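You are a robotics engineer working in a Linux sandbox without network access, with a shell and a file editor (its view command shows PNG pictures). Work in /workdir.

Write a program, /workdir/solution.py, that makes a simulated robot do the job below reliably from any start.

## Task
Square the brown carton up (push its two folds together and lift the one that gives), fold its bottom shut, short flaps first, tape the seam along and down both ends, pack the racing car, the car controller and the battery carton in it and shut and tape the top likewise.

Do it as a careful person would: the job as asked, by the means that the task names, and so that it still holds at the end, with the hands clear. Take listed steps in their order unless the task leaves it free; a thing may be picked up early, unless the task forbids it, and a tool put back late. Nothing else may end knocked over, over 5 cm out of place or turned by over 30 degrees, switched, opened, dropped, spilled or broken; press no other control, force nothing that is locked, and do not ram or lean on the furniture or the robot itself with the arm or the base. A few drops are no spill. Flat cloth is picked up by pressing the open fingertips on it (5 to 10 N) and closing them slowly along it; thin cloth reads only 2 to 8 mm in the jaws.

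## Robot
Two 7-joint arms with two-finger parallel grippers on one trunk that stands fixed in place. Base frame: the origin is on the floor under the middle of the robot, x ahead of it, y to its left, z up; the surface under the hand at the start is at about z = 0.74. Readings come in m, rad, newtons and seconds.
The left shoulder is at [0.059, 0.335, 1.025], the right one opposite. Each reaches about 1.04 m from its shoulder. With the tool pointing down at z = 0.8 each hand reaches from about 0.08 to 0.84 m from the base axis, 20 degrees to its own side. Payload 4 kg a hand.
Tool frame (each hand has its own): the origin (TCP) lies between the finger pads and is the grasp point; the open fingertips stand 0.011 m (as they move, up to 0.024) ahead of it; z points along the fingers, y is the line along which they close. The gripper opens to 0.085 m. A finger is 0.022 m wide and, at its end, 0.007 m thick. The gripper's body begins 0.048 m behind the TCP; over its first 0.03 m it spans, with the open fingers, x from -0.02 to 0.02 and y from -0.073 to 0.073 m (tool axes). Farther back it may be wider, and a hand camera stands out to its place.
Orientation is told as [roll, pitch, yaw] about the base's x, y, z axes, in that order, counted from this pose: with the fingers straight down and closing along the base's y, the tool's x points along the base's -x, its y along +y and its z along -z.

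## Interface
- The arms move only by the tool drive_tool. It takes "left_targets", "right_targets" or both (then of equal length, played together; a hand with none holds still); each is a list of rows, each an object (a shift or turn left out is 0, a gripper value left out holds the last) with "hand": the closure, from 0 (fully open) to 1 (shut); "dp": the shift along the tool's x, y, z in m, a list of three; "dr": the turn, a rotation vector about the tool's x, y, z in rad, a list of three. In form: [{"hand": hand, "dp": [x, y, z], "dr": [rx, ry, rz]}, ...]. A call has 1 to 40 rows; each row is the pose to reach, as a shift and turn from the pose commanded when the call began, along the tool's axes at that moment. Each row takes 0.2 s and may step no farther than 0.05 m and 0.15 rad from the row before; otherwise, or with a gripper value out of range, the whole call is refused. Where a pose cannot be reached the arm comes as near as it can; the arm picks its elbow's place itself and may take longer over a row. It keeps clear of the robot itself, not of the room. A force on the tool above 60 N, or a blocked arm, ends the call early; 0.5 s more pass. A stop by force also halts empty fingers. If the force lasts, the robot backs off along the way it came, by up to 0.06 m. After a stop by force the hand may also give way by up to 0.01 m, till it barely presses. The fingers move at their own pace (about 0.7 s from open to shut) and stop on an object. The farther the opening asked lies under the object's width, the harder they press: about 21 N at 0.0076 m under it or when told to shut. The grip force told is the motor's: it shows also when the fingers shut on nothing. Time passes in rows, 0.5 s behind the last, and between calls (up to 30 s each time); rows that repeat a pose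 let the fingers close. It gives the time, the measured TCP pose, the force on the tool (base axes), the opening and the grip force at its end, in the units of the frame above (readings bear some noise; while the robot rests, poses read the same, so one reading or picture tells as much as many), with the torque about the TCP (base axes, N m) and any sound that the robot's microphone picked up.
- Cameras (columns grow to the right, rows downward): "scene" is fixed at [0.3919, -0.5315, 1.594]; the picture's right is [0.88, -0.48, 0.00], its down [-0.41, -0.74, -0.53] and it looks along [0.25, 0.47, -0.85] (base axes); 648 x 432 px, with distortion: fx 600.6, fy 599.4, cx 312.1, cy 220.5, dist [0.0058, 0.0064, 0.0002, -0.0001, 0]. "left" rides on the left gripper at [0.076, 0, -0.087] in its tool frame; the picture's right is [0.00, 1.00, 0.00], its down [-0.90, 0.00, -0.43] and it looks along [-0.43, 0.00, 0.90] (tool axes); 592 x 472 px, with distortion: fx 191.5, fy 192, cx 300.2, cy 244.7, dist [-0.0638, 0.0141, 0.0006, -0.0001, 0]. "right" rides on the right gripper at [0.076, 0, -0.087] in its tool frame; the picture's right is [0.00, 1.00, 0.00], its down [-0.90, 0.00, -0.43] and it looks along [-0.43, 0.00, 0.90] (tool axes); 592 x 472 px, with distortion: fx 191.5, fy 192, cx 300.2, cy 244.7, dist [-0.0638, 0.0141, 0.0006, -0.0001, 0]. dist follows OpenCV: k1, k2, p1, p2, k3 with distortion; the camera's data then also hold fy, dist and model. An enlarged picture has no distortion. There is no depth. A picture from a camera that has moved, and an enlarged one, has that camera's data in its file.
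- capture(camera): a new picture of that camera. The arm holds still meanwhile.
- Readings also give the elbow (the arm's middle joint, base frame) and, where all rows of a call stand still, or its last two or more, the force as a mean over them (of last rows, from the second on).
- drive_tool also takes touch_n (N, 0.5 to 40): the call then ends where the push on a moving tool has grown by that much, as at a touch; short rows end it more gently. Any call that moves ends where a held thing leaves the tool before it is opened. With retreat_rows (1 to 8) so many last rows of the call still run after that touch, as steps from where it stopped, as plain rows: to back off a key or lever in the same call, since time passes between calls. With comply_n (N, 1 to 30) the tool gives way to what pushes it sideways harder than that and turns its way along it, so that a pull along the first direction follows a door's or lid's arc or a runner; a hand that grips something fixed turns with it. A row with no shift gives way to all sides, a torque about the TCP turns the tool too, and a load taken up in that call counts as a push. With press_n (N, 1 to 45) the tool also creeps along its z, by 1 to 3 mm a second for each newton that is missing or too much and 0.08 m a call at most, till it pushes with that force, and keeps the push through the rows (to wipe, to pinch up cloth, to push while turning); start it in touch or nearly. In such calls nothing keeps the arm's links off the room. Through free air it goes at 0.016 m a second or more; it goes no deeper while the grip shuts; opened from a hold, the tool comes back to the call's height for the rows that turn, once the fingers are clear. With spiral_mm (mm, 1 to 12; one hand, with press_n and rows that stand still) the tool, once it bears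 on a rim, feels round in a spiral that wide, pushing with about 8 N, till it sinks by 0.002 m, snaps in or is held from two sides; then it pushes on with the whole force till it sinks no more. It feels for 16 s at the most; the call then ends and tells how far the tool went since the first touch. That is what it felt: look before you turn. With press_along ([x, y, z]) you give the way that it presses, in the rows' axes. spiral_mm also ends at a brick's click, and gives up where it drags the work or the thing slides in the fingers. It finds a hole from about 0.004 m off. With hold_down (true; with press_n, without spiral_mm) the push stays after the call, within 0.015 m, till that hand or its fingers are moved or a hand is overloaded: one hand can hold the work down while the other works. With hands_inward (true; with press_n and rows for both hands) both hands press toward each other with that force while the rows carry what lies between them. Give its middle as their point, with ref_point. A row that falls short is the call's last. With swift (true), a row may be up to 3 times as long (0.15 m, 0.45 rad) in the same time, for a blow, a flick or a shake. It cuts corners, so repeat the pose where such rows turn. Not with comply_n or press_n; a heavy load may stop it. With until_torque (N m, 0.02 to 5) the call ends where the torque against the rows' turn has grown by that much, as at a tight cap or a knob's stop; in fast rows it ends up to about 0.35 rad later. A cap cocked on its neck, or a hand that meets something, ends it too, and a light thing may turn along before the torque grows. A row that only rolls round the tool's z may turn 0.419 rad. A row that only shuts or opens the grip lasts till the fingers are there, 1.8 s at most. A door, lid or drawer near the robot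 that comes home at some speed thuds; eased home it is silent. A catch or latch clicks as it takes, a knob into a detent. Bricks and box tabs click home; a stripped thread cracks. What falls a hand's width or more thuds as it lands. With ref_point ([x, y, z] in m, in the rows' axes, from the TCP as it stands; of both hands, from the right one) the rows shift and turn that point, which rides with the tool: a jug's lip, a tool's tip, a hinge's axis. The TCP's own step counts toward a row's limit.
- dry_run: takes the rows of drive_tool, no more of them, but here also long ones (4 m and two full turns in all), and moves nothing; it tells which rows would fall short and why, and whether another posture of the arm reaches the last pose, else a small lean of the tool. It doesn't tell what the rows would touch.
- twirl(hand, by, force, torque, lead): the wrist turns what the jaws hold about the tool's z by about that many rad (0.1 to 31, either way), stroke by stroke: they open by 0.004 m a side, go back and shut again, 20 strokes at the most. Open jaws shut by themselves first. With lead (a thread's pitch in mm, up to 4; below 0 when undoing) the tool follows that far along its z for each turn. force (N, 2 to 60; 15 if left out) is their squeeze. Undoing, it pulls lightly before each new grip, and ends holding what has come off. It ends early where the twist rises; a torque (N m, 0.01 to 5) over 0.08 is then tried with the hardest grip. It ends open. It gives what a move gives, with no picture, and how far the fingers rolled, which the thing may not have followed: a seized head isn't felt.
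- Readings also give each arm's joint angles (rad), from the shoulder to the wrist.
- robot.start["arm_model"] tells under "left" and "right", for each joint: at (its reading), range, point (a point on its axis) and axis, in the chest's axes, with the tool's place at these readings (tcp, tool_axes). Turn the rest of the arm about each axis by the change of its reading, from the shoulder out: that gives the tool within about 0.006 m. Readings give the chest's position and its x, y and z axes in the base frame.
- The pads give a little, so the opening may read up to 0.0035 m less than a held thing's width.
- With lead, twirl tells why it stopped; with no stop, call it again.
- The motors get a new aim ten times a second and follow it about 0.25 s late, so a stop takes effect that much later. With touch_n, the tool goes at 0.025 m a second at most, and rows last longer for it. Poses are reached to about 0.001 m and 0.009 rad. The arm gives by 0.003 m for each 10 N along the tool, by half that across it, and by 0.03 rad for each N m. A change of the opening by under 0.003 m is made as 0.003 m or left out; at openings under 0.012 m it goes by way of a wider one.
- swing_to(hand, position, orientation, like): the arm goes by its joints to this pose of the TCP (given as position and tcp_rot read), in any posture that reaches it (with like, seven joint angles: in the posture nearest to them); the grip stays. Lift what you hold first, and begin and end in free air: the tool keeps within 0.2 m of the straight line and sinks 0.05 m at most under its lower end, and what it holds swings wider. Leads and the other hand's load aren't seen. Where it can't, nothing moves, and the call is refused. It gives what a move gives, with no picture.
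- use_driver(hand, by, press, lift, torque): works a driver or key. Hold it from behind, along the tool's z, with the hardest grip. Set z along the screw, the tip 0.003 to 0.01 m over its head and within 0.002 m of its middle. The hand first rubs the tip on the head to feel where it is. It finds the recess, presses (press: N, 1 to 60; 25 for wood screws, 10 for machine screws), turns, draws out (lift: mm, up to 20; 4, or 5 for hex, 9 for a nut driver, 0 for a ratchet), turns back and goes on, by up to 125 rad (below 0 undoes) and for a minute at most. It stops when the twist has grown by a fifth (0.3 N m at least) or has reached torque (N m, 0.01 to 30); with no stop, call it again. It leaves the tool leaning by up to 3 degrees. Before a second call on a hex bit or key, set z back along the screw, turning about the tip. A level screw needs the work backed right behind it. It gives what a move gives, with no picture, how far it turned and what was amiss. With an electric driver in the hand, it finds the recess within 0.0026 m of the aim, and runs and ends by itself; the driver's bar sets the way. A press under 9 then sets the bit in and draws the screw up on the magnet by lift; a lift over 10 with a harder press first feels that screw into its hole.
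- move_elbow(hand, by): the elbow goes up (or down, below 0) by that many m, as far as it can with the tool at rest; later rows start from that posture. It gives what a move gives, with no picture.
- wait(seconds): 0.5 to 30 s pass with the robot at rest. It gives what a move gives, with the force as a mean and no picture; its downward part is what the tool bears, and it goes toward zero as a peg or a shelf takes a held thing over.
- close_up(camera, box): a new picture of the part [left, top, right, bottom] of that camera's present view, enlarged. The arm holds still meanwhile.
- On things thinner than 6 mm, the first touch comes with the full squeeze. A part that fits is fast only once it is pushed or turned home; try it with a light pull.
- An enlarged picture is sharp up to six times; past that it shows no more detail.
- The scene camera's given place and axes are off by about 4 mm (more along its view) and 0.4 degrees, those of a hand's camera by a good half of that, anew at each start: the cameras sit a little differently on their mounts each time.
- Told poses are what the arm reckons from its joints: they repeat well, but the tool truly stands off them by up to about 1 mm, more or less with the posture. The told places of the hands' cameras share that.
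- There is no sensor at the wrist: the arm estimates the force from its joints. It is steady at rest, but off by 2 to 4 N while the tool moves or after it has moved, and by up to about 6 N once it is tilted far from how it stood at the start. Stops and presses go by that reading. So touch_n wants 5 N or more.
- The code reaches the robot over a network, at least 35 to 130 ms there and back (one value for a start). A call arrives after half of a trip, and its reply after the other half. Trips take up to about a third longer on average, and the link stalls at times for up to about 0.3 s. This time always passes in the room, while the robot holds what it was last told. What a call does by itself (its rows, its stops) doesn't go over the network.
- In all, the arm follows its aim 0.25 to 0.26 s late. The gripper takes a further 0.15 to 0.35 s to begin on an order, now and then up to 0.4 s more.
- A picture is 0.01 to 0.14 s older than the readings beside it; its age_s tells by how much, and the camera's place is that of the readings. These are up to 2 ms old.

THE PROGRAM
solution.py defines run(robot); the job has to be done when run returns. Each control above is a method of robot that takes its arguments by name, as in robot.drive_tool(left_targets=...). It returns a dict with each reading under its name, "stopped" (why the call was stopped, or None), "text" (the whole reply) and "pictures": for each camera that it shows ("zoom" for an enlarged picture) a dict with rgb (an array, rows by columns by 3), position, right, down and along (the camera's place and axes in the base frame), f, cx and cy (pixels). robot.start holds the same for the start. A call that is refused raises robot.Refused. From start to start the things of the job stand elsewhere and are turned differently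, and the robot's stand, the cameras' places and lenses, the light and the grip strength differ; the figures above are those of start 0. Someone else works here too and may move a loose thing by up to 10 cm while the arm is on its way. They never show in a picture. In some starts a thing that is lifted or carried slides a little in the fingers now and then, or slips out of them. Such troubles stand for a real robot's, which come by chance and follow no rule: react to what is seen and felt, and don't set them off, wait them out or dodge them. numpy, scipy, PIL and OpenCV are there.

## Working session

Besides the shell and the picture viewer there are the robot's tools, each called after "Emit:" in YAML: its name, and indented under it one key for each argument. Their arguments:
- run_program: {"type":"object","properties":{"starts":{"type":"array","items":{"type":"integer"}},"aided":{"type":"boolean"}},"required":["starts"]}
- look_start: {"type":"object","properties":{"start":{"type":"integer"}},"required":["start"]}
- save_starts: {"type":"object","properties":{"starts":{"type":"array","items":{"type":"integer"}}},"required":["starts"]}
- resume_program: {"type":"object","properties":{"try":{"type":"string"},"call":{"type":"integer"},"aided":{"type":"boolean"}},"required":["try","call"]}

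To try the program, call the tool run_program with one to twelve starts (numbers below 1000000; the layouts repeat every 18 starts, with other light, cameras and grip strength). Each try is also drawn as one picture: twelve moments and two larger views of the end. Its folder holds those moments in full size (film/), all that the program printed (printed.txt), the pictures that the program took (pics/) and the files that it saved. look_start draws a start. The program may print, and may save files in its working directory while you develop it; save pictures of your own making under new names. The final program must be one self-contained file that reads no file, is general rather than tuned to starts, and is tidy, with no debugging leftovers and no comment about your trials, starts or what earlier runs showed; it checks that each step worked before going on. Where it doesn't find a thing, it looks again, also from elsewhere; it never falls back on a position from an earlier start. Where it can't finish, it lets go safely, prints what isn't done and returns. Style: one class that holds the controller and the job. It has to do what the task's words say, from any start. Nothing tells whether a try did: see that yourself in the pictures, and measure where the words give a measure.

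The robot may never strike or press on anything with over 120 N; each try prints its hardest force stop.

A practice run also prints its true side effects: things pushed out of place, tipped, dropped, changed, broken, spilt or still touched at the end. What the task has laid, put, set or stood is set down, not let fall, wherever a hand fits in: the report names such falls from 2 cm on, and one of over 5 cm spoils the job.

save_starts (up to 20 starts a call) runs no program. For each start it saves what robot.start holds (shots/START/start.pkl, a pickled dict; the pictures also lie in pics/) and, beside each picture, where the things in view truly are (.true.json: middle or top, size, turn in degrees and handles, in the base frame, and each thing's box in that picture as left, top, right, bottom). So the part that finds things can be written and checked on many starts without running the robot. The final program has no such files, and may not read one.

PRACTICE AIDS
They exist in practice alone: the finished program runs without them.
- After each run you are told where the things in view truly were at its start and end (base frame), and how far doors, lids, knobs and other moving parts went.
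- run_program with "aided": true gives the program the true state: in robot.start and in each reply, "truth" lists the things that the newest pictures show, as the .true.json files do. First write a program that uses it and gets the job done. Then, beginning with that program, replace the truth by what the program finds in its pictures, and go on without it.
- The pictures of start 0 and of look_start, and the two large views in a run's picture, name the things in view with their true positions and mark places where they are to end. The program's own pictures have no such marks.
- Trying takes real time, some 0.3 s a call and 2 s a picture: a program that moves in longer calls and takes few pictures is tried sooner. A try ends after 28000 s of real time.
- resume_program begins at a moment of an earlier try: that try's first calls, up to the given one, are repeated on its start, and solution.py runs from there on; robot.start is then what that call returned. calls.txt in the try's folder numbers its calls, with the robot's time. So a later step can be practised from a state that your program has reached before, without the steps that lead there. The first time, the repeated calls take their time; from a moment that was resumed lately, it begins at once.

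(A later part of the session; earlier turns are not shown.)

```bash
cd /workdir; cat dev/near.py; ls runs | tail -50; cat dev/off.py
```

```text
# near.py GLOB : near misses in dev runs
import glob,re,sys,numpy as np,collections
S=collections.defaultdict(list)
for f in sorted(sum((glob.glob('/workdir/runs/%s*/dev.txt'%a) for a in sys.argv[1:]),[])):
    r=f.split('/')[-2]
    for l in open(f):
        m=re.match(r't(\d+) see #(\d+) (flat|lying|standing|open|bottom up|shut) \S+ \S+ \S+ (True|False) err \[(.*?)\]',l)
        if m:
            e=np.array(m[5].split(),float)
            if m[4]=='True': S['carton '+m[3]].append((np.hypot(*e[:2]),r,m[2]))
            else: S['unsure '+m[3]].append((np.hypot(*e[:2]),r,m[2]))
        m=re.match(r't(\d+) hover #(\d+) (.*?) (True|False) err \[(.*?)\]',l)
        if m and m[4]=='True': S['hover '+m[3]].append((np.hypot(*np.array(m[5].split(),float)[:2]),r,m[2]))
        m=re.match(r't(\d+) see #(\d+) (racing car|car controller|battery carton|gun) \S+ \S+ \S+ err \[(.*?)\]',l)
        if m: S['see '+m[3]].append((np.hypot(*np.array(m[4].split(),float)[:2]),r,m[2]))
        m=re.match(r't(\d+) tape #(\d+) (\S+) (True|False) \[(.*?)\]',l)
        if m: S['tape wall -min '+m[3]].append((-min(np.array(m[5].split(),float)[6:]),r,m[2]))
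        m=re.match(r't(\d+)\s+presses L \[(.*?)\] R \[(.*?)\]',l)
        if m: S['presses -'].append((-max(float(m[2].split()[2]),float(m[3].split()[2])),r,'t'+m[1]))
        m=re.match(r't(\d+)\s+squeeze L \[(.*?)\] R \[(.*?)\]',l)
        if m: S['squeeze -'].append((-np.linalg.norm((np.array(m[2].split(),float)-np.array(m[3].split(),float))[:2])/2,r,'t'+m[1]))
        m=re.match(r't(\d+)\s+packed \[(.*?)\]',l)
        if m:
            for n,v in zip('rcb',re.findall(r'\((.*?)\)',m[2])):
                v=float(v); S['packed %s %s'%(n,'yes -' if v>0.25 else 'no')].append((-v if v>0.25 else v,r,'t'+m[1]))
        m=re.match(r't(\d+)\s+mount (\w+) .*\] (\d+) of',l)
        if m: S['mount -'].append((-int(m[3]),r,m[2]))
        m=re.match(r't(\d+)\s+cut(\d+) .*snap',l)
        if m: S['cut at'].append((int(m[2]),r,'t'+m[1]))
        m=re.match(r't(\d+)\s+cut59 ',l)
        if m and 'snap' not in l: S['no snap'].append((1,r,'t'+m[1]))
for k,v in sorted(S.items()):
    v.sort(reverse=True); print('%-24s n=%-4d med %.2f |'%(k,len(v),np.median([x[0] for x in v])),' '.join('%.2f:%s#%s'%(x[0],x[1].replace('_start','/'),x[2]) for x in v[:4]))
080_start44
081_start44
081_start48
081_start49
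081_start50
081_start51
081_start52
081_start53
081_start54
081_start55
081_start56
081_start57
081_start58
082_start55
082_start59
082_start60
082_start61
082_start62
082_start63
082_start64
082_start65
082_start66
082_start67
082_start68
082_start69
083_start70
083_start71
083_start72
083_start73
083_start74
083_start75
083_start76
083_start77
083_start78
083_start79
083_start80
083_start81
084_start82
084_start83
084_start84
084_start85
084_start86
084_start87
084_start88
084_start89
084_start90
084_start91
084_start92
084_start93
085_start84
"""Offline Packer on the pictures of a run: o=Off(run); p=o.pic('014_left')"""
import sys, json, glob, numpy as np, cv2
from PIL import Image
src="".join(open(f).read() for f in sorted(glob.glob('/workdir/src/[a-g]_*.py')))
exec(src)
class Off(Packer):
    def __init__(s,run):
        s.dir='/workdir/runs/%s/pics/'%run; s.mounts={h:np.zeros(6) for h in HANDS}; s.table_tints={}; s.w=0.0; s.quiet=False; s.leeway=0
    def opening(s,hand): return s.w
    def note(s,tag):
        if not s.quiet: print('  note',tag)
    def raw(s,name):
        d=json.load(open(s.dir+name+'.json')); d={k:np.array(v) if isinstance(v,list) else v for k,v in d.items()}
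        d['rgb']=np.array(Image.open(s.dir+name+'.png').convert('RGB')); return d
    def pic(s,name): return s.developed(name.split('_')[1],s.raw(name))
    def names(s,hand): return sorted(f.split('/')[-1][:-4] for f in glob.glob(s.dir+'*_%s.png'%hand) if '/000_' not in f)
    def setup(s):
        for h in HANDS:
            n=s.names(h)[:2]; s.calibrate(h,[s.pic(x) for x in n])
        return s
```

```bash
cd /workdir; grep -n "packed" runs/081_start50/dev.txt runs/082_start63/dev.txt runs/081_start56/dev.txt runs/075_start29/dev.txt; grep -n "t5[0-9][0-9] " runs/081_start50/dev.txt | head -40; grep -n "packed" src/*.py
```

```text
runs/081_start50/dev.txt:80:t409    packed [np.float64(0.0), np.float64(0.0), np.float64(0.0)] L [ 0.7  1.  -0.6] R [3.  0.4 1.1] w 58.9 0.0 
runs/081_start50/dev.txt:81:t412    packed [np.float64(0.0), np.float64(0.0), np.float64(0.0)] L [ 0.5  0.8 -0.5] R [2.1 0.2 0.2] w 58.9 0.0 
runs/081_start50/dev.txt:88:t452    packed [np.float64(0.82), np.float64(0.04), np.float64(0.0)] L [-0.9  1.5 -0.6] R [ 1.4  0.6 -0.7] w 64.0 0.0 
runs/081_start50/dev.txt:89:t453    packed [np.float64(0.8), np.float64(0.01), np.float64(0.0)] L [-0.4  1.6 -0.7] R [2.1 1.7 0.4] w 64.0 0.0 
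runs/081_start50/dev.txt:97:t489    packed [np.float64(0.83), np.float64(0.96), np.float64(0.0)] L [-0.7  1.9 -0.4] R [2.4 0.4 1.7] w 48.1 0.0 
runs/081_start50/dev.txt:98:t491    packed [np.float64(0.8), np.float64(0.9), np.float64(0.0)] L [-1.7  1.8  0.2] R [2.8 0.  2.6] w 48.1 0.0 
runs/081_start50/dev.txt:105:t532    packed [np.float64(0.81), np.float64(0.97), np.float64(0.25)] L [-2.5  0.7 -0.9] R [2.6 1.1 0.8] w 70.5 0.0 
runs/081_start50/dev.txt:106:t533    packed [np.float64(0.81), np.float64(0.92), np.float64(0.8)] L [-0.9  0.8 -0.1] R [ 4.  -0.4  0.2] w 70.5 0.0 
runs/082_start63/dev.txt:84:t418    packed [np.float64(0.0), np.float64(0.0), np.float64(0.0)] L [-1.  -3.3  1.6] R [ 0.2 -0.4  1. ] w 60.1 0.0 
runs/082_start63/dev.txt:85:t420    packed [np.float64(0.0), np.float64(0.0), np.float64(0.0)] L [ 0.4 -2.3  1.1] R [ 0.   0.4 -0.7] w 60.1 0.0 
runs/082_start63/dev.txt:92:t461    packed [np.float64(0.85), np.float64(0.0), np.float64(0.0)] L [-0.3 -0.5  1.4] R [-0.4 -0.1  0.7] w 64.4 0.0 
runs/082_start63/dev.txt:93:t463    packed [np.float64(0.77), np.float64(0.04), np.float64(0.0)] L [ 0.7 -2.5  0.7] R [ 0.9  1.5 -0.1] w 64.4 0.0 
runs/082_start63/dev.txt:100:t499    packed [np.float64(0.84), np.float64(0.98), np.float64(0.0)] L [ 0.5 -1.2  1.5] R [ 1.   0.5 -0.2] w 48.0 0.0 
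runs/082_start63/dev.txt:101:t501    packed [np.float64(0.79), np.float64(0.96), np.float64(0.0)] L [-0.4 -1.5  1.5] R [1.3 0.8 0. ] w 48.0 0.0 
runs/082_start63/dev.txt:108:t542    packed [np.float64(0.86), np.float64(0.98), np.float64(0.27)] L [-0.3 -0.5  2.3] R [0.3 1.2 0.3] w 70.5 0.0 
runs/082_start63/dev.txt:109:t543    packed [np.float64(0.77), np.float64(0.98), np.float64(0.75)] L [ 0.  -1.1  2. ] R [-0.2  2.7 -0.1] w 70.5 0.0 
runs/081_start56/dev.txt:80:t414    packed [np.float64(0.0), np.float64(0.0), np.float64(0.0)] L [-1.4  1.2  0.6] R [-0.7 -2.4  3.7] w 60.0 0.0 
runs/081_start56/dev.txt:81:t416    packed [np.float64(0.0), np.float64(0.0), np.float64(0.0)] L [-1.6  0.7  0.4] R [ 1.9 -0.8  2.4] w 60.0 0.0 
runs/081_start56/dev.txt:88:t451    packed [np.float64(0.78), np.float64(0.04), np.float64(0.0)] L [-0.2 -0.1  2.5] R [ 0.9 -1.3  2.4] w 65.3 0.0 
runs/081_start56/dev.txt:89:t453    packed [np.float64(0.8), np.float64(0.01), np.float64(0.0)] L [ 0.  -0.1  2.1] R [-1.3  0.3 -0.1] w 65.3 0.0 
runs/081_start56/dev.txt:96:t489    packed [np.float64(0.81), np.float64(0.93), np.float64(0.0)] L [-0.3  0.1  1. ] R [-0.8 -2.   4.1] w 48.0 0.0 
runs/081_start56/dev.txt:97:t490    packed [np.float64(0.8), np.float64(0.86), np.float64(0.0)] L [-0.3 -0.2  0.2] R [-1.6 -0.8  3.5] w 48.0 0.0 
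runs/081_start56/dev.txt:104:t529    packed [np.float64(0.81), np.float64(0.93), np.float64(0.3)] L [-0.3  0.7  1.6] R [-0.2 -3.6  3.2] w 70.3 0.0 
runs/081_start56/dev.txt:105:t531    packed [np.float64(0.8), np.float64(0.92), np.float64(0.76)] L [-0.9  0.7  2.5] R [-1.  -0.6  0.9] w 70.3 0.0 
runs/075_start29/dev.txt:76:t374    packed [np.float64(0.0), np.float64(0.0), np.float64(0.0)] L [-0.4  1.1 -1.7] R [-0.5  0.5  0.8] w 59.6 0.0 
runs/075_start29/dev.txt:77:t375    packed [np.float64(0.0), np.float64(0.0), np.float64(0.0)] L [ 0.6  0.4 -1.6] R [-0.4  1.3  0.6] w 59.6 0.0 
runs/075_start29/dev.txt:84:t410    packed [np.float64(0.79), np.float64(0.03), np.float64(0.0)] L [-0.3  1.  -1.1] R [-0.6  0.5  1.2] w 64.4 0.0 
runs/075_start29/dev.txt:85:t411    packed [np.float64(0.77), np.float64(0.05), np.float64(0.0)] L [ 0.2  0.9 -1.7] R [-1.8  1.2  1.1] w 64.4 0.0 
runs/075_start29/dev.txt:92:t447    packed [np.float64(0.78), np.float64(1.0), np.float64(0.0)] L [-0.6  0.9 -0.5] R [ 0.2 -0.1  1.4] w 48.0 0.0 
runs/075_start29/dev.txt:93:t448    packed [np.float64(0.79), np.float64(0.98), np.float64(0.0)] L [-0.2  0.2 -0.4] R [-0.1  2.9  2.1] w 48.0 0.0 
runs/075_start29/dev.txt:100:t486    packed [np.float64(0.8), np.float64(0.99), np.float64(0.17)] L [ 0.5 -0.9 -0.7] R [-0.9 -0.1  1.2] w 70.4 0.0 
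runs/075_start29/dev.txt:101:t488    packed [np.float64(0.8), np.float64(0.97), np.float64(0.93)] L [ 0.9  0.  -1.3] R [-0.3  0.9 -1.1] w 70.4 0.0 
100:t501    hover [161.8 114.7 234.1   3.4 101.  114.7   3.4] L [-0.9  0.7  0.5] R [3.6 1.  1.5] w 85.3 0.0 
101:t501 hover #48 battery carton True err [-0.9  2.4 -1.4]
102:t506    took L [0.2 0.5 0. ] R [3.6 0.8 1.5] w 60.5 0.0 
103:t520    set L [-1.2  0.9  1.6] R [2.8 2.3 2. ] w 60.5 0.0 
104:t531 see #49 open 0.501 -0.138 18 True err [ 0.1  2.4 -1. ] sc 1.48 [12. 12. 12. 12.] -0.7 wall 91 z 0.792 
105:t532    packed [np.float64(0.81), np.float64(0.97), np.float64(0.25)] L [-2.5  0.7 -0.9] R [2.6 1.1 0.8] w 70.5 0.0 
106:t533    packed [np.float64(0.81), np.float64(0.92), np.float64(0.8)] L [-0.9  0.8 -0.1] R [ 4.  -0.4  0.2] w 70.5 0.0 
107:t533 STEP fold
108:t535 see #52 open 0.501 -0.138 18 True err [ 0.3  2.4 -1. ] sc 1.48 [12. 12. 12. 12.] -0.8 wall 91 z 0.792 
109:t562    r90 L [1.  3.1 3.7] R [ 0.   2.5 11.7] w 85.6 0.0 
110:t564    presses L [ 0.   1.4 -0.1] R [ 0.   2.5 11.9] w 85.3 0.0 
111:t575    presses L [-0.8  3.8 18.3] R [ 1.   1.8 11.6] w 50.5 0.0 
112:t583 see #53 shut 0.500 -0.141 18 True err [-1.   1.2 -0.4] sc 1.35 [ 7. 12. 12. 12.] 0.2 wall 91 z 0.792 
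113:t583 STEP tape
114:t583    presses L [-1.   3.3 18.6] R [2.5 0.2 0.9] w 50.5 0.0 
115:t584 see #54 shut 0.501 -0.141 18 True err [-0.9  1.  -0.4] sc 1.34 [ 8. 12. 12. 12.] -0.1 wall 91 z 0.792 
116:t588 see #55 gun 0.572 -0.628 25 err [-0.6  0.2 -0. ] mis 0.8
117:t591    hover [92.5  0.5] L [-0.9  3.7 18.5] R [ 3.4 -0.5  0.2] w 50.5 52.4 
118:t591 hover #56 tape gun True err [-0.6  0.2 -0. ]
119:t596    took L [-0.7  3.5 18.5] R [ 4.  -0.8  4.6] w 50.5 21.9 
120:t596 inhand #57 [ 1.  -2.5  0.7] mis 0.4 err [-1.5  0.4 -2.3] true beta 0.1
src/c_look.py:249:    def see_packed(self, picture, place):
src/c_look.py:255:        self.note("packed %s" % [round(masks[n].sum() * 0.002 ** 2 / np.prod(GOODS[n]["size"][:2]), 2) for n in GOODS])
src/c_sight.py:76:            seen += self.see_packed(self.picture("right"), carton)
src/dev.py:39:    def see_packed(s,picture,place):
src/dev.py:40:        r=Packer.see_packed(s,picture,place); s.tag('packed'); return r
src/g_job.py:153:        print("Not done: " + ", ".join(step[0] for step in steps) if steps else "The carton is packed and taped.")
```

Emit:
run_program:
  starts: [94,95,96,97,98,99,100,101,102,103,104,105]
  aided: false

```text
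start 94: the program ran to its end; ended at 694 s after 339 calls; force stops 0; side effects: none; picture: runs/086_start94/film.png
truly, at the start (base frame, m): brown carton middle [0.619, -0.157, 0.742], turned -102.0 degrees; racing car middle [0.516, 0.039, 0.758], turned -170.0 degrees; brown carton inside top [0.575, -0.148, 0.828], turned -102.0 degrees; car controller middle [0.652, 0.092, 0.756], turned 15.0 degrees; battery carton middle [0.813, 0.122, 0.766], turned 119.0 degrees; spoiler middle [0.615, 0.255, 0.771], turned -90.0 degrees; brown carton back bottom flap middle [0.491, -0.304, 0.752], turned to 0.0 degrees (shut 90.0, open 0.0); brown carton back wall middle [0.583, -0.323, 0.752], turned to 178.0 degrees (shut 90.0, open 0.0); brown carton right bottom flap middle [0.488, -0.339, 0.745], turned to -0.0 degrees (shut 90.0, open 0.0); brown carton right wall middle [0.576, -0.358, 0.745], turned to 2.0 degrees (shut 90.0, open 0.0); lamp bar middle [0.57, 0.328, 0.76], turned -90.0 degrees; brown carton front bottom flap middle [0.527, -0.138, 0.742], turned to 0.0 degrees (shut 90.0, open 0.0); brown carton back top flap middle [0.675, -0.343, 0.752], turned to 0.0 degrees (shut 90.0, open 0.0); brown carton left bottom flap middle [0.538, -0.104, 0.749], turned to 0.0 degrees (shut 90.0, open 0.0); brown carton right top flap middle [0.664, -0.376, 0.745], turned to -0.0 degrees (shut 90.0, open 0.0); brown carton left wall middle [0.626, -0.123, 0.749], turned to 2.0 degrees (shut 90.0, open 0.0)
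truly, at the end (base frame, m): brown carton middle [0.477, -0.058, 0.792], turned 19.0 degrees; spoiler middle [0.615, 0.255, 0.771], turned -90.0 degrees; red tape gun middle [0.519, -0.526, 0.769], turned -3.0 degrees; lamp bar middle [0.57, 0.328, 0.76], turned -90.0 degrees; aerial tube middle [0.65, 0.385, 0.818], turned -90.0 degrees; bumper middle [0.57, 0.392, 0.762], turned -90.0 degrees; bumper middle [0.57, 0.442, 0.762], turned -90.0 degrees; brown carton back top flap middle [0.518, -0.182, 0.843], turned to 90.3 degrees (shut 90.0, open 0.0); brown carton back wall middle [0.531, -0.223, 0.792], turned to 89.6 degrees (shut 90.0, open 0.0); brown carton left top flap middle [0.43, -0.166, 0.839], turned to 90.0 degrees (shut 90.0, open 0.0); brown carton front top flap middle [0.491, -0.099, 0.843], turned to 90.3 degrees (shut 90.0, open 0.0); truck body middle [0.743, 0.335, 0.784], turned -90.0 degrees; brown carton left wall middle [0.389, -0.18, 0.792], turned to 90.4 degrees (shut 90.0, open 0.0); brown carton right top flap middle [0.579, -0.115, 0.839], turned to 90.0 degrees (shut 90.0, open 0.0)
truly, parts that move: brown carton back bottom flap turns from 90 (shut) to 0 (open) degrees: 0 at the start, -1.5 to 90.3 on the way, 90 at the end; brown carton back wall turns from 90 (shut) to 0 (open) degrees: 178 at the start, 46.1 to 178 on the way, 89.6 at the end; brown carton right bottom flap turns from 90 (shut) to 0 (open) degrees: -0 at the start, -0 to 91.4 on the way, 89.7 at the end; brown carton right wall turns from 90 (shut) to 0 (open) degrees: 2 at the start, 2 to 133.9 on the way, 90.4 at the end; brown carton front bottom flap turns from 90 (shut) to 0 (open) degrees: 0 at the start, -1.5 to 90.3 on the way, 90 at the end; brown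 carton back top flap turns from 90 (shut) to 0 (open) degrees: 0 at the start, -1.1 to 90.3 on the way, 90.3 at the end; brown carton left bottom flap turns from 90 (shut) to 0 (open) degrees: 0 at the start, 0 to 91.6 on the way, 89.7 at the end; brown carton right top flap turns from 90 (shut) to 0 (open) degrees: -0 at the start, -0 to 90.6 on the way, 90 at the end
The carton is packed and taped.

start 95: the program ran to its end; ended at 699 s after 345 calls; force stops 0; side effects: none; picture: runs/086_start95/film.png
truly, at the start (base frame, m): brown carton middle [0.627, -0.228, 0.742], turned -94.0 degrees; racing car middle [0.44, -0.079, 0.758], turned -80.0 degrees; brown carton inside top [0.583, -0.225, 0.828], turned -94.0 degrees; car controller middle [0.681, 0.005, 0.756], turned -133.0 degrees; battery carton middle [0.808, -0.051, 0.766], turned -20.0 degrees; brown carton back bottom flap middle [0.522, -0.391, 0.752], turned to 0.0 degrees (shut 90.0, open 0.0); brown carton back wall middle [0.616, -0.397, 0.752], turned to 178.0 degrees (shut 90.0, open 0.0); brown carton front bottom flap middle [0.533, -0.221, 0.742], turned to 0.0 degrees (shut 90.0, open 0.0); brown carton back top flap middle [0.709, -0.404, 0.752], turned to 0.0 degrees (shut 90.0, open 0.0); brown carton left bottom flap middle [0.54, -0.187, 0.749], turned to 0.0 degrees (shut 90.0, open 0.0); brown carton left wall middle [0.629, -0.193, 0.749], turned to 2.0 degrees (shut 90.0, open 0.0); brown carton front top flap middle [0.721, -0.234, 0.742], turned to 0.0 degrees (shut 90.0, open 0.0); spoiler middle [0.665, 0.155, 0.771], turned -90.0 degrees; brown carton left top flap middle [0.719, -0.199, 0.749], turned to 0.0 degrees (shut 90.0, open 0.0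); lamp bar middle [0.62, 0.228, 0.76], turned -90.0 degrees; red tape gun middle [0.763, -0.611, 0.769], turned -6.0 degrees
truly, at the end (base frame, m): brown carton middle [0.473, -0.059, 0.792], turned 19.0 degrees; lamp bar middle [0.62, 0.228, 0.76], turned -90.0 degrees; bumper middle [0.62, 0.292, 0.762], turned -90.0 degrees; bumper middle [0.62, 0.342, 0.762], turned -90.0 degrees; aerial tube middle [0.7, 0.285, 0.818], turned -90.0 degrees; spoiler middle [0.665, 0.155, 0.771], turned -90.0 degrees; brown carton back top flap middle [0.512, -0.184, 0.843], turned to 90.3 degrees (shut 90.0, open 0.0); brown carton back wall middle [0.526, -0.224, 0.792], turned to 88.8 degrees (shut 90.0, open 0.0); brown carton left top flap middle [0.426, -0.168, 0.839], turned to 90.0 degrees (shut 90.0, open 0.0); brown carton front top flap middle [0.487, -0.1, 0.843], turned to 90.3 degrees (shut 90.0, open 0.0); brown carton left wall middle [0.384, -0.181, 0.792], turned to 91.2 degrees (shut 90.0, open 0.0); truck body middle [0.793, 0.235, 0.784], turned -90.0 degrees; brown carton right top flap middle [0.574, -0.115, 0.839], turned to 90.0 degrees (shut 90.0, open 0.0)
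truly, parts that move: brown carton back bottom flap turns from 90 (shut) to 0 (open) degrees: 0 at the start, -1.4 to 90.3 on the way, 90 at the end; brown carton back wall turns from 90 (shut) to 0 (open) degrees: 178 at the start, 46.7 to 178 on the way, 88.8 at the end; brown carton front bottom flap turns from 90 (shut) to 0 (open) degrees: 0 at the start, -1.5 to 90.3 on the way, 90 at the end; brown carton back top flap turns from 90 (shut) to 0 (open) degrees: 0 at the start, -1.2 to 90.3 on the way, 90.3 at the end; brown carton left bottom flap turns from 90 (shut) to 0 (open) degrees: 0 at the start, 0 to 90.8 on the way, 89.7 at the end; brown carton left wall turns from 90 (shut) to 0 (open) degrees: 2 at the start, 2 to 133.3 on the way, 91.2 at the end; brown carton front top flap turns from 90 (shut) to 0 (open) degrees: 0 at the start, -2.5 to 90.3 on the way, 90.3 at the end; brown carton left top flap turns from 90 (shut) to 0 (open) degrees: 0 at the start, 0 to 91.2 on the way, 90 at the end
Trouble: a move ended early: the battery carton slipped out of the fingers
The carton is packed and taped.

start 96: the program ran to its end; ended at 711 s after 349 calls; force stops 0; side effects: none; picture: runs/086_start96/film.png
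truly, at the start (base frame, m): racing car middle [0.453, 0.103, 0.758], turned 137.0 degrees; brown carton inside top [0.456, -0.152, 0.828], turned -138.0 degrees; car controller middle [0.568, 0.074, 0.756], turned -101.0 degrees; battery carton middle [0.674, 0.051, 0.766], turned -16.0 degrees; brown carton front top flap middle [0.548, -0.255, 0.742], turned to 0.0 degrees (shut 90.0, open 0.0); brown carton left top flap middle [0.572, -0.229, 0.749], turned to 0.0 degrees (shut 90.0, open 0.0); brown carton left wall middle [0.512, -0.162, 0.749], turned to 2.0 degrees (shut 90.0, open 0.0); brown carton back top flap middle [0.422, -0.369, 0.752], turned to 0.0 degrees (shut 90.0, open 0.0); brown carton back wall middle [0.359, -0.299, 0.752], turned to 178.0 degrees (shut 90.0, open 0.0); spoiler middle [0.565, 0.255, 0.771], turned -90.0 degrees; brown carton left bottom flap middle [0.452, -0.095, 0.749], turned to 0.0 degrees (shut 90.0, open 0.0); brown carton front bottom flap middle [0.423, -0.116, 0.742], turned to 0.0 degrees (shut 90.0, open 0.0); brown carton back bottom flap middle [0.296, -0.229, 0.752], turned to 0.0 degrees (shut 90.0, open 0.0); lamp bar middle [0.52, 0.328, 0.76], turned -90.0 degrees; brown carton right bottom flap middle [0.273, -0.256, 0.745], turned to -0.0 degrees (shut 90.0, open 0.0); aerial tube middle [0.6, 0.385, 0.818], turned -90.0 degrees
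truly, at the end (base frame, m): brown carton middle [0.477, -0.06, 0.792], turned 19.0 degrees; spoiler middle [0.565, 0.255, 0.771], turned -90.0 degrees; lamp bar middle [0.52, 0.328, 0.76], turned -90.0 degrees; aerial tube middle [0.6, 0.385, 0.818], turned -90.0 degrees; red tape gun middle [0.546, -0.578, 0.769], turned -7.0 degrees; truck body middle [0.693, 0.335, 0.784], turned -90.0 degrees; brown carton back top flap middle [0.519, -0.184, 0.843], turned to 90.2 degrees (shut 90.0, open 0.0); brown carton back wall middle [0.533, -0.225, 0.792], turned to 89.6 degrees (shut 90.0, open 0.0); brown carton left top flap middle [0.431, -0.169, 0.839], turned to 90.0 degrees (shut 90.0, open 0.0); brown carton front top flap middle [0.491, -0.101, 0.843], turned to 90.3 degrees (shut 90.0, open 0.0); brown carton left wall middle [0.39, -0.183, 0.792], turned to 90.4 degrees (shut 90.0, open 0.0); brown carton right top flap middle [0.579, -0.116, 0.839], turned to 90.0 degrees (shut 90.0, open 0.0)
truly, parts that move: brown carton front top flap turns from 90 (shut) to 0 (open) degrees: 0 at the start, -1.2 to 90.3 on the way, 90.3 at the end; brown carton left top flap turns from 90 (shut) to 0 (open) degrees: 0 at the start, 0 to 91 on the way, 90 at the end; brown carton left wall turns from 90 (shut) to 0 (open) degrees: 2 at the start, 2 to 134.2 on the way, 90.4 at the end; brown carton back top flap turns from 90 (shut) to 0 (open) degrees: 0 at the start, -1.2 to 90.3 on the way, 90.2 at the end; brown carton back wall turns from 90 (shut) to 0 (open) degrees: 178 at the start, 45.8 to 178 on the way, 89.6 at the end; brown carton left bottom flap turns from 90 (shut) to 0 (open) degrees: 0 at the start, 0 to 91.9 on the way, 89.7 at the end; brown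 carton front bottom flap turns from 90 (shut) to 0 (open) degrees: 0 at the start, -1.5 to 90.3 on the way, 90 at the end; brown carton back bottom flap turns from 90 (shut) to 0 (open) degrees: 0 at the start, -1.4 to 90.3 on the way, 90 at the end
Trouble: a move ended early: the battery carton slipped out of the fingers
The carton is packed and taped.

start 97: the program ran to its end; ended at 867 s after 417 calls; force stops 0; side effects: none; picture: runs/086_start97/film.png
truly, at the start (base frame, m): racing car middle [0.557, 0.139, 0.758], turned 8.0 degrees; brown carton inside top [0.525, -0.042, 0.828], turned -139.0 degrees; car controller middle [0.733, 0.003, 0.756], turned 105.0 degrees; battery carton middle [0.844, 0.135, 0.766], turned 151.0 degrees; brown carton back wall middle [0.426, -0.187, 0.752], turned to 178.0 degrees (shut 90.0, open 0.0); brown carton right wall middle [0.399, -0.21, 0.745], turned to 2.0 degrees (shut 90.0, open 0.0); brown carton back bottom flap middle [0.364, -0.116, 0.752], turned to 0.0 degrees (shut 90.0, open 0.0); brown carton back top flap middle [0.487, -0.258, 0.752], turned to 0.0 degrees (shut 90.0, open 0.0); brown carton right bottom flap middle [0.34, -0.142, 0.745], turned to -0.0 degrees (shut 90.0, open 0.0); brown carton right top flap middle [0.458, -0.278, 0.745], turned to -0.0 degrees (shut 90.0, open 0.0); brown carton front bottom flap middle [0.493, -0.005, 0.742], turned to 0.0 degrees (shut 90.0, open 0.0); brown carton left wall middle [0.581, -0.052, 0.749], turned to 2.0 degrees (shut 90.0, open 0.0); brown carton left bottom flap middle [0.522, 0.015, 0.749], turned to 0.0 degrees (shut 90.0, open 0.0); brown carton front top flap middle [0.616, -0.146, 0.742], turned to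 0.0 degrees (shut 90.0, open 0.0); brown carton left top flap middle [0.64, -0.12, 0.749], turned to 0.0 degrees (shut 90.0, open 0.0); spoiler middle [0.665, 0.255, 0.771], turned -90.0 degrees
truly, at the end (base frame, m): brown carton middle [0.477, -0.061, 0.792], turned 18.0 degrees; spoiler middle [0.665, 0.255, 0.771], turned -90.0 degrees; lamp bar middle [0.62, 0.328, 0.76], turned -90.0 degrees; red tape gun middle [0.612, -0.579, 0.769], turned 8.0 degrees; bumper middle [0.62, 0.392, 0.762], turned -90.0 degrees; aerial tube middle [0.7, 0.385, 0.818], turned -90.0 degrees; brown carton back top flap middle [0.514, -0.186, 0.843], turned to 90.2 degrees (shut 90.0, open 0.0); brown carton back wall middle [0.527, -0.227, 0.792], turned to 88.5 degrees (shut 90.0, open 0.0); bumper middle [0.62, 0.442, 0.762], turned -90.0 degrees; brown carton left top flap middle [0.428, -0.17, 0.839], turned to 90.0 degrees (shut 90.0, open 0.0); brown carton front top flap middle [0.49, -0.102, 0.843], turned to 90.2 degrees (shut 90.0, open 0.0); brown carton left wall middle [0.386, -0.183, 0.792], turned to 91.5 degrees (shut 90.0, open 0.0); brown carton right top flap middle [0.576, -0.118, 0.839], turned to 90.0 degrees (shut 90.0, open 0.0); truck body middle [0.793, 0.335, 0.784], turned -90.0 degrees
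truly, parts that move: brown carton back wall turns from 90 (shut) to 0 (open) degrees: 178 at the start, 46.3 to 178 on the way, 88.5 at the end; brown carton right wall turns from 90 (shut) to 0 (open) degrees: 2 at the start, 2 to 133.7 on the way, 91.5 at the end; brown carton back bottom flap turns from 90 (shut) to 0 (open) degrees: 0 at the start, -1.4 to 90.3 on the way, 90 at the end; brown carton back top flap turns from 90 (shut) to 0 (open) degrees: 0 at the start, -1.2 to 90.3 on the way, 90.2 at the end; brown carton right bottom flap turns from 90 (shut) to 0 (open) degrees: -0 at the start, -0 to 90.7 on the way, 89.7 at the end; brown carton right top flap turns from 90 (shut) to 0 (open) degrees: -0 at the start, -0 to 90.4 on the way, 90 at the end; brown carton front bottom flap turns from 90 (shut) to 0 (open) degrees: 0 at the start, -1.5 to 90.3 on the way, 90 at the end; brown carton left wall turns from 90 (shut) to 0 (open) degrees: 2 at the start, 2 to 133.7 on the way, 91.5 at the end
Trouble: a move ended early: the tape gun slipped out of the fingers
Trouble: the carton is not between the hands
Trouble: a move ended early: the tape gun slipped out of the fingers
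The carton is packed and taped.

start 98: the program ran to its end; ended at 746 s after 346 calls; force stops 0; side effects: none; picture: runs/086_start98/film.png
truly, at the start (base frame, m): racing car middle [0.407, 0.065, 0.758], turned 96.0 degrees; brown carton inside top [0.599, -0.01, 0.828], turned -119.0 degrees; car controller middle [0.515, 0.179, 0.756], turned -117.0 degrees; battery carton middle [0.787, 0.203, 0.766], turned -27.0 degrees; spoiler middle [0.615, 0.355, 0.771], turned -90.0 degrees; brown carton back bottom flap middle [0.474, -0.135, 0.752], turned to 0.0 degrees (shut 90.0, open 0.0); brown carton right bottom flap middle [0.461, -0.168, 0.745], turned to -0.0 degrees (shut 90.0, open 0.0); brown carton left bottom flap middle [0.576, 0.043, 0.749], turned to 0.0 degrees (shut 90.0, open 0.0); brown carton back wall middle [0.557, -0.18, 0.752], turned to 178.0 degrees (shut 90.0, open 0.0); brown carton front bottom flap middle [0.556, 0.014, 0.742], turned to 0.0 degrees (shut 90.0, open 0.0); brown carton right wall middle [0.54, -0.211, 0.745], turned to 2.0 degrees (shut 90.0, open 0.0); lamp bar middle [0.57, 0.428, 0.76], turned -90.0 degrees; brown carton left wall middle [0.655, -0.001, 0.749], turned to 2.0 degrees (shut 90.0, open 0.0); brown carton back top flap middle [0.639, -0.225, 0.752], turned to 0.0 degrees (shut 90.0, open 0.0); aerial tube middle [0.65, 0.485, 0.818], turned -90.0 degrees; brown carton right top flap middle [0.619, -0.254, 0.745], turned to -0.0 degrees (shut 90.0, open 0.0)
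truly, at the end (base frame, m): brown carton middle [0.473, -0.061, 0.792], turned 19.0 degrees; red tape gun middle [0.538, -0.476, 0.769], turned -13.0 degrees; spoiler middle [0.615, 0.355, 0.771], turned -90.0 degrees; lamp bar middle [0.57, 0.428, 0.76], turned -90.0 degrees; brown carton back top flap middle [0.513, -0.185, 0.843], turned to 90.3 degrees (shut 90.0, open 0.0); brown carton back wall middle [0.527, -0.226, 0.792], turned to 89.3 degrees (shut 90.0, open 0.0); brown carton left top flap middle [0.426, -0.169, 0.839], turned to 90.0 degrees (shut 90.0, open 0.0); aerial tube middle [0.65, 0.485, 0.818], turned -90.0 degrees; bumper middle [0.57, 0.492, 0.762], turned -90.0 degrees; brown carton front top flap middle [0.487, -0.101, 0.843], turned to 90.3 degrees (shut 90.0, open 0.0); brown carton left wall middle [0.385, -0.183, 0.792], turned to 90.7 degrees (shut 90.0, open 0.0); brown carton right top flap middle [0.574, -0.117, 0.839], turned to 90.0 degrees (shut 90.0, open 0.0); bumper middle [0.57, 0.542, 0.762], turned -90.0 degrees; truck body middle [0.743, 0.435, 0.784], turned -90.0 degrees
truly, parts that move: brown carton back bottom flap turns from 90 (shut) to 0 (open) degrees: 0 at the start, -1.4 to 90.3 on the way, 90 at the end; brown carton right bottom flap turns from 90 (shut) to 0 (open) degrees: -0 at the start, -0 to 91.9 on the way, 89.7 at the end; brown carton left bottom flap turns from 90 (shut) to 0 (open) degrees: 0 at the start, 0 to 92.1 on the way, 89.7 at the end; brown carton back wall turns from 90 (shut) to 0 (open) degrees: 178 at the start, 47 to 178 on the way, 89.3 at the end; brown carton front bottom flap turns from 90 (shut) to 0 (open) degrees: 0 at the start, -1.5 to 90.3 on the way, 90 at the end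; brown carton right wall turns from 90 (shut) to 0 (open) degrees: 2 at the start, 2 to 133 on the way, 90.7 at the end; brown carton left wall turns from 90 (shut) to 0 (open) degrees: 2 at the start, 2 to 133 on the way, 90.7 at the end; brown carton back top flap turns from 90 (shut) to 0 (open) degrees: 0 at the start, -0.9 to 90.3 on the way, 90.3 at the end
The carton is packed and taped.

start 99: the program ran to its end; ended at 685 s after 329 calls; force stops 0; side effects: none; picture: runs/086_start99/film.png
truly, at the start (base frame, m): brown carton middle [0.656, -0.205, 0.742], turned -108.0 degrees; racing car middle [0.49, -0.032, 0.758], turned -116.0 degrees; brown carton inside top [0.614, -0.191, 0.828], turned -108.0 degrees; car controller middle [0.821, 0.06, 0.756], turned 111.0 degrees; battery carton middle [0.692, 0.096, 0.766], turned 150.0 degrees; brown carton back bottom flap middle [0.513, -0.336, 0.752], turned to 0.0 degrees (shut 90.0, open 0.0); brown carton back wall middle [0.602, -0.366, 0.752], turned to 178.0 degrees (shut 90.0, open 0.0); brown carton back top flap middle [0.691, -0.396, 0.752], turned to 0.0 degrees (shut 90.0, open 0.0); brown carton front bottom flap middle [0.567, -0.175, 0.742], turned to 0.0 degrees (shut 90.0, open 0.0); brown carton left bottom flap middle [0.582, -0.143, 0.749], turned to 0.0 degrees (shut 90.0, open 0.0); brown carton left wall middle [0.667, -0.171, 0.749], turned to 2.0 degrees (shut 90.0, open 0.0); red tape gun middle [0.514, -0.572, 0.769], turned -3.0 degrees; brown carton front top flap middle [0.745, -0.234, 0.742], turned to 0.0 degrees (shut 90.0, open 0.0); brown carton left top flap middle [0.752, -0.2, 0.749], turned to 0.0 degrees (shut 90.0, open 0.0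); spoiler middle [0.615, 0.205, 0.771], turned -90.0 degrees; lamp bar middle [0.57, 0.278, 0.76], turned -90.0 degrees
truly, at the end (base frame, m): brown carton middle [0.474, -0.059, 0.792], turned 19.0 degrees; lamp bar middle [0.57, 0.278, 0.76], turned -90.0 degrees; spoiler middle [0.615, 0.205, 0.771], turned -90.0 degrees; red tape gun middle [0.514, -0.572, 0.769], turned -3.0 degrees; bumper middle [0.57, 0.342, 0.762], turned -90.0 degrees; aerial tube middle [0.65, 0.335, 0.818], turned -90.0 degrees; bumper middle [0.57, 0.392, 0.762], turned -90.0 degrees; brown carton back top flap middle [0.511, -0.185, 0.843], turned to 90.3 degrees (shut 90.0, open 0.0); brown carton back wall middle [0.525, -0.225, 0.792], turned to 88.2 degrees (shut 90.0, open 0.0); brown carton left top flap middle [0.426, -0.169, 0.839], turned to 90.0 degrees (shut 90.0, open 0.0); truck body middle [0.743, 0.285, 0.784], turned -90.0 degrees; brown carton front top flap middle [0.488, -0.1, 0.843], turned to 90.3 degrees (shut 90.0, open 0.0); brown carton left wall middle [0.385, -0.182, 0.792], turned to 91.8 degrees (shut 90.0, open 0.0); brown carton right top flap middle [0.574, -0.116, 0.839], turned to 90.0 degrees (shut 90.0, open 0.0)
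truly, parts that move: brown carton back bottom flap turns from 90 (shut) to 0 (open) degrees: 0 at the start, -1.4 to 90.3 on the way, 90 at the end; brown carton back wall turns from 90 (shut) to 0 (open) degrees: 178 at the start, 46.3 to 178 on the way, 88.2 at the end; brown carton back top flap turns from 90 (shut) to 0 (open) degrees: 0 at the start, -0.8 to 90.3 on the way, 90.3 at the end; brown carton front bottom flap turns from 90 (shut) to 0 (open) degrees: 0 at the start, -1.5 to 90.3 on the way, 90 at the end; brown carton left bottom flap turns from 90 (shut) to 0 (open) degrees: 0 at the start, 0 to 91.5 on the way, 89.7 at the end; brown carton left wall turns from 90 (shut) to 0 (open) degrees: 2 at the start, 2 to 133.7 on the way, 91.8 at the end; brown carton front top flap turns from 90 (shut) to 0 (open) degrees: 0 at the start, -1.9 to 90.3 on the way, 90.3 at the end; brown carton left top flap turns from 90 (shut) to 0 (open) degrees: 0 at the start, -0.1 to 90.8 on the way, 90 at the end
The carton is packed and taped.

start 100: the program ran to its end; ended at 695 s after 334 calls; force stops 0; side effects: none; picture: runs/086_start100/film.png
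truly, at the start (base frame, m): brown carton middle [0.651, -0.171, 0.742], turned -93.0 degrees; racing car middle [0.462, -0.02, 0.758], turned 88.0 degrees; brown carton inside top [0.606, -0.168, 0.828], turned -93.0 degrees; car controller middle [0.622, 0.029, 0.756], turned 127.0 degrees; battery carton middle [0.763, 0.071, 0.766], turned 60.0 degrees; spoiler middle [0.615, 0.205, 0.771], turned -90.0 degrees; lamp bar middle [0.57, 0.278, 0.76], turned -90.0 degrees; aerial tube middle [0.65, 0.335, 0.818], turned -90.0 degrees; bumper middle [0.57, 0.342, 0.762], turned -90.0 degrees; truck body middle [0.743, 0.285, 0.784], turned -90.0 degrees; brown carton back bottom flap middle [0.547, -0.335, 0.752], turned to 0.0 degrees (shut 90.0, open 0.0); brown carton right bottom flap middle [0.549, -0.37, 0.745], turned to -0.0 degrees (shut 90.0, open 0.0); bumper middle [0.57, 0.392, 0.762], turned -90.0 degrees; brown carton left bottom flap middle [0.563, -0.131, 0.749], turned to 0.0 degrees (shut 90.0, open 0.0); brown carton back wall middle [0.641, -0.341, 0.752], turned to 178.0 degrees (shut 90.0, open 0.0); brown carton front bottom flap middle [0.557, -0.165, 0.742], turned to 0.0 degrees (shut 90.0, open 0.0)
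truly, at the end (base frame, m): brown carton middle [0.475, -0.061, 0.792], turned 18.0 degrees; lamp bar middle [0.57, 0.278, 0.76], turned -90.0 degrees; spoiler middle [0.615, 0.205, 0.771], turned -90.0 degrees; bumper middle [0.57, 0.342, 0.762], turned -90.0 degrees; aerial tube middle [0.65, 0.335, 0.818], turned -90.0 degrees; bumper middle [0.57, 0.392, 0.762], turned -90.0 degrees; red tape gun middle [0.616, -0.535, 0.769], turned 15.0 degrees; brown carton back top flap middle [0.513, -0.185, 0.843], turned to 90.3 degrees (shut 90.0, open 0.0); brown carton back wall middle [0.527, -0.226, 0.792], turned to 89.3 degrees (shut 90.0, open 0.0); brown carton left top flap middle [0.426, -0.169, 0.839], turned to 90.0 degrees (shut 90.0, open 0.0); truck body middle [0.743, 0.285, 0.784], turned -90.0 degrees; brown carton front top flap middle [0.488, -0.102, 0.843], turned to 90.3 degrees (shut 90.0, open 0.0); brown carton left wall middle [0.385, -0.182, 0.792], turned to 90.7 degrees (shut 90.0, open 0.0); brown carton right top flap middle [0.575, -0.118, 0.839], turned to 90.0 degrees (shut 90.0, open 0.0)
truly, parts that move: brown carton back bottom flap turns from 90 (shut) to 0 (open) degrees: 0 at the start, -1.4 to 90.3 on the way, 90 at the end; brown carton right bottom flap turns from 90 (shut) to 0 (open) degrees: -0 at the start, -0 to 91.3 on the way, 89.7 at the end; brown carton left bottom flap turns from 90 (shut) to 0 (open) degrees: 0 at the start, 0 to 91.2 on the way, 89.7 at the end; brown carton back wall turns from 90 (shut) to 0 (open) degrees: 178 at the start, 46.3 to 178 on the way, 89.3 at the end; brown carton front bottom flap turns from 90 (shut) to 0 (open) degrees: 0 at the start, -1.5 to 90.3 on the way, 90 at the end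; brown carton right wall turns from 90 (shut) to 0 (open) degrees: 2 at the start, 2 to 133.7 on the way, 90.7 at the end; brown carton back top flap turns from 90 (shut) to 0 (open) degrees: 0 at the start, -1.3 to 90.3 on the way, 90.3 at the end; brown carton right top flap turns from 90 (shut) to 0 (open) degrees: -0 at the start, -0 to 90.9 on the way, 90 at the end
The carton is packed and taped.

start 101: the program ran to its end; ended at 716 s after 336 calls; force stops 0; side effects: none; picture: runs/086_start101/film.png
truly, at the start (base frame, m): racing car middle [0.54, 0.094, 0.758], turned -82.0 degrees; brown carton inside top [0.6, -0.11, 0.828], turned -123.0 degrees; car controller middle [0.428, -0.005, 0.756], turned -64.0 degrees; battery carton middle [0.672, 0.124, 0.766], turned -89.0 degrees; brown carton back bottom flap middle [0.466, -0.226, 0.752], turned to 0.0 degrees (shut 90.0, open 0.0); brown carton back wall middle [0.545, -0.277, 0.752], turned to 178.0 degrees (shut 90.0, open 0.0); brown carton back top flap middle [0.624, -0.328, 0.752], turned to 0.0 degrees (shut 90.0, open 0.0); brown carton front bottom flap middle [0.559, -0.083, 0.742], turned to 0.0 degrees (shut 90.0, open 0.0); brown carton left bottom flap middle [0.581, -0.056, 0.749], turned to 0.0 degrees (shut 90.0, open 0.0); brown carton left wall middle [0.656, -0.104, 0.749], turned to 2.0 degrees (shut 90.0, open 0.0); brown carton front top flap middle [0.716, -0.185, 0.742], turned to 0.0 degrees (shut 90.0, open 0.0); brown carton left top flap middle [0.732, -0.153, 0.749], turned to 0.0 degrees (shut 90.0, open 0.0); spoiler middle [0.615, 0.255, 0.771], turned -90.0 degrees; lamp bar middle [0.57, 0.328, 0.76], turned -90.0 degrees; red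 tape gun middle [0.654, -0.524, 0.769], turned -1.0 degrees; bumper middle [0.57, 0.392, 0.762], turned -90.0 degrees
truly, at the end (base frame, m): brown carton middle [0.474, -0.062, 0.792], turned 19.0 degrees; spoiler middle [0.615, 0.255, 0.771], turned -90.0 degrees; lamp bar middle [0.57, 0.328, 0.76], turned -90.0 degrees; aerial tube middle [0.65, 0.385, 0.818], turned -90.0 degrees; bumper middle [0.57, 0.392, 0.762], turned -90.0 degrees; red tape gun middle [0.649, -0.527, 0.769], turned 0.0 degrees; brown carton back top flap middle [0.515, -0.186, 0.843], turned to 90.2 degrees (shut 90.0, open 0.0); brown carton back wall middle [0.529, -0.227, 0.792], turned to 89.2 degrees (shut 90.0, open 0.0); brown carton left top flap middle [0.428, -0.171, 0.839], turned to 90.0 degrees (shut 90.0, open 0.0); truck body middle [0.743, 0.335, 0.784], turned -90.0 degrees; brown carton front top flap middle [0.488, -0.102, 0.843], turned to 90.3 degrees (shut 90.0, open 0.0); brown carton left wall middle [0.387, -0.184, 0.792], turned to 90.8 degrees (shut 90.0, open 0.0); brown carton right top flap middle [0.576, -0.118, 0.839], turned to 90.0 degrees (shut 90.0, open 0.0)
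truly, parts that move: brown carton back bottom flap turns from 90 (shut) to 0 (open) degrees: 0 at the start, -1.4 to 90.3 on the way, 90 at the end; brown carton back wall turns from 90 (shut) to 0 (open) degrees: 178 at the start, 46.4 to 178 on the way, 89.2 at the end; brown carton back top flap turns from 90 (shut) to 0 (open) degrees: 0 at the start, -1 to 90.3 on the way, 90.2 at the end; brown carton front bottom flap turns from 90 (shut) to 0 (open) degrees: 0 at the start, -1.5 to 90.3 on the way, 90 at the end; brown carton left bottom flap turns from 90 (shut) to 0 (open) degrees: 0 at the start, 0 to 90.8 on the way, 89.7 at the end; brown carton left wall turns from 90 (shut) to 0 (open) degrees: 2 at the start, 2 to 133.6 on the way, 90.8 at the end; brown carton front top flap turns from 90 (shut) to 0 (open) degrees: 0 at the start, -1.2 to 90.3 on the way, 90.3 at the end; brown carton left top flap turns from 90 (shut) to 0 (open) degrees: 0 at the start, 0 to 90.6 on the way, 90 at the end
Trouble: a move ended early: stopped in row 4 (left hand): the force on the tool changed by as much as was asked; the commanded pose now lies on the row's line, as far along as the tool got
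The carton is packed and taped.

start 102: the program ran to its end; ended at 770 s after 389 calls; force stops 0; side effects: none; picture: runs/086_start102/film.png
truly, at the start (base frame, m): racing car middle [0.404, 0.167, 0.758], turned -7.0 degrees; brown carton inside top [0.485, -0.025, 0.828], turned -149.0 degrees; car controller middle [0.655, 0.143, 0.756], turned 49.0 degrees; battery carton middle [0.773, 0.119, 0.766], turned 118.0 degrees; spoiler middle [0.565, 0.305, 0.771], turned -90.0 degrees; brown carton front top flap middle [0.556, -0.143, 0.742], turned to 0.0 degrees (shut 90.0, open 0.0); brown carton left top flap middle [0.584, -0.122, 0.749], turned to 0.0 degrees (shut 90.0, open 0.0); brown carton back top flap middle [0.411, -0.231, 0.752], turned to 0.0 degrees (shut 90.0, open 0.0); brown carton left wall middle [0.538, -0.045, 0.749], turned to 2.0 degrees (shut 90.0, open 0.0); brown carton back wall middle [0.363, -0.151, 0.752], turned to 178.0 degrees (shut 90.0, open 0.0); lamp bar middle [0.52, 0.378, 0.76], turned -90.0 degrees; aerial tube middle [0.6, 0.435, 0.818], turned -90.0 degrees; brown carton left bottom flap middle [0.491, 0.032, 0.749], turned to 0.0 degrees (shut 90.0, open 0.0); brown carton front bottom flap middle [0.459, 0.017, 0.742], turned to 0.0 degrees (shut 90.0, open 0.0); bumper middle [0.52, 0.442, 0.762], turned -90.0 degrees; brown carton back bottom flap middle [0.314, -0.071, 0.752], turned to 0.0 degrees (shut 90.0, open 0.0)
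truly, at the end (base frame, m): brown carton middle [0.473, -0.059, 0.792], turned 19.0 degrees; spoiler middle [0.565, 0.305, 0.771], turned -90.0 degrees; red tape gun middle [0.576, -0.505, 0.769], turned -11.0 degrees; aerial tube middle [0.6, 0.435, 0.818], turned -90.0 degrees; bumper middle [0.52, 0.442, 0.762], turned -90.0 degrees; brown carton back top flap middle [0.512, -0.184, 0.843], turned to 90.3 degrees (shut 90.0, open 0.0); truck body middle [0.693, 0.385, 0.784], turned -90.0 degrees; brown carton back wall middle [0.526, -0.225, 0.792], turned to 89.1 degrees (shut 90.0, open 0.0); bumper middle [0.52, 0.492, 0.762], turned -90.0 degrees; brown carton left top flap middle [0.425, -0.168, 0.839], turned to 90.0 degrees (shut 90.0, open 0.0); brown carton front top flap middle [0.487, -0.1, 0.843], turned to 90.3 degrees (shut 90.0, open 0.0); brown carton left wall middle [0.384, -0.181, 0.792], turned to 90.9 degrees (shut 90.0, open 0.0); brown carton right top flap middle [0.574, -0.116, 0.839], turned to 90.0 degrees (shut 90.0, open 0.0)
truly, parts that move: brown carton front top flap turns from 90 (shut) to 0 (open) degrees: 0 at the start, -2 to 90.3 on the way, 90.3 at the end; brown carton left top flap turns from 90 (shut) to 0 (open) degrees: 0 at the start, 0 to 91.5 on the way, 90 at the end; brown carton back top flap turns from 90 (shut) to 0 (open) degrees: 0 at the start, -1.1 to 90.3 on the way, 90.3 at the end; brown carton left wall turns from 90 (shut) to 0 (open) degrees: 2 at the start, 2 to 134.6 on the way, 90.9 at the end; brown carton back wall turns from 90 (shut) to 0 (open) degrees: 178 at the start, 45.4 to 178 on the way, 89.1 at the end; brown carton left bottom flap turns from 90 (shut) to 0 (open) degrees: 0 at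 the start, 0 to 92 on the way, 89.7 at the end; brown carton front bottom flap turns from 90 (shut) to 0 (open) degrees: 0 at the start, -1.5 to 90.3 on the way, 90 at the end; brown carton back bottom flap turns from 90 (shut) to 0 (open) degrees: 0 at the start, -1.5 to 90.3 on the way, 90 at the end
Trouble: the tape gun has slid too far in the fingers
Trouble: a move ended early: the battery carton slipped out of the fingers
The carton is packed and taped.

start 103: the program ran to its end; ended at 694 s after 337 calls; force stops 0; side effects: none; picture: runs/086_start103/film.png
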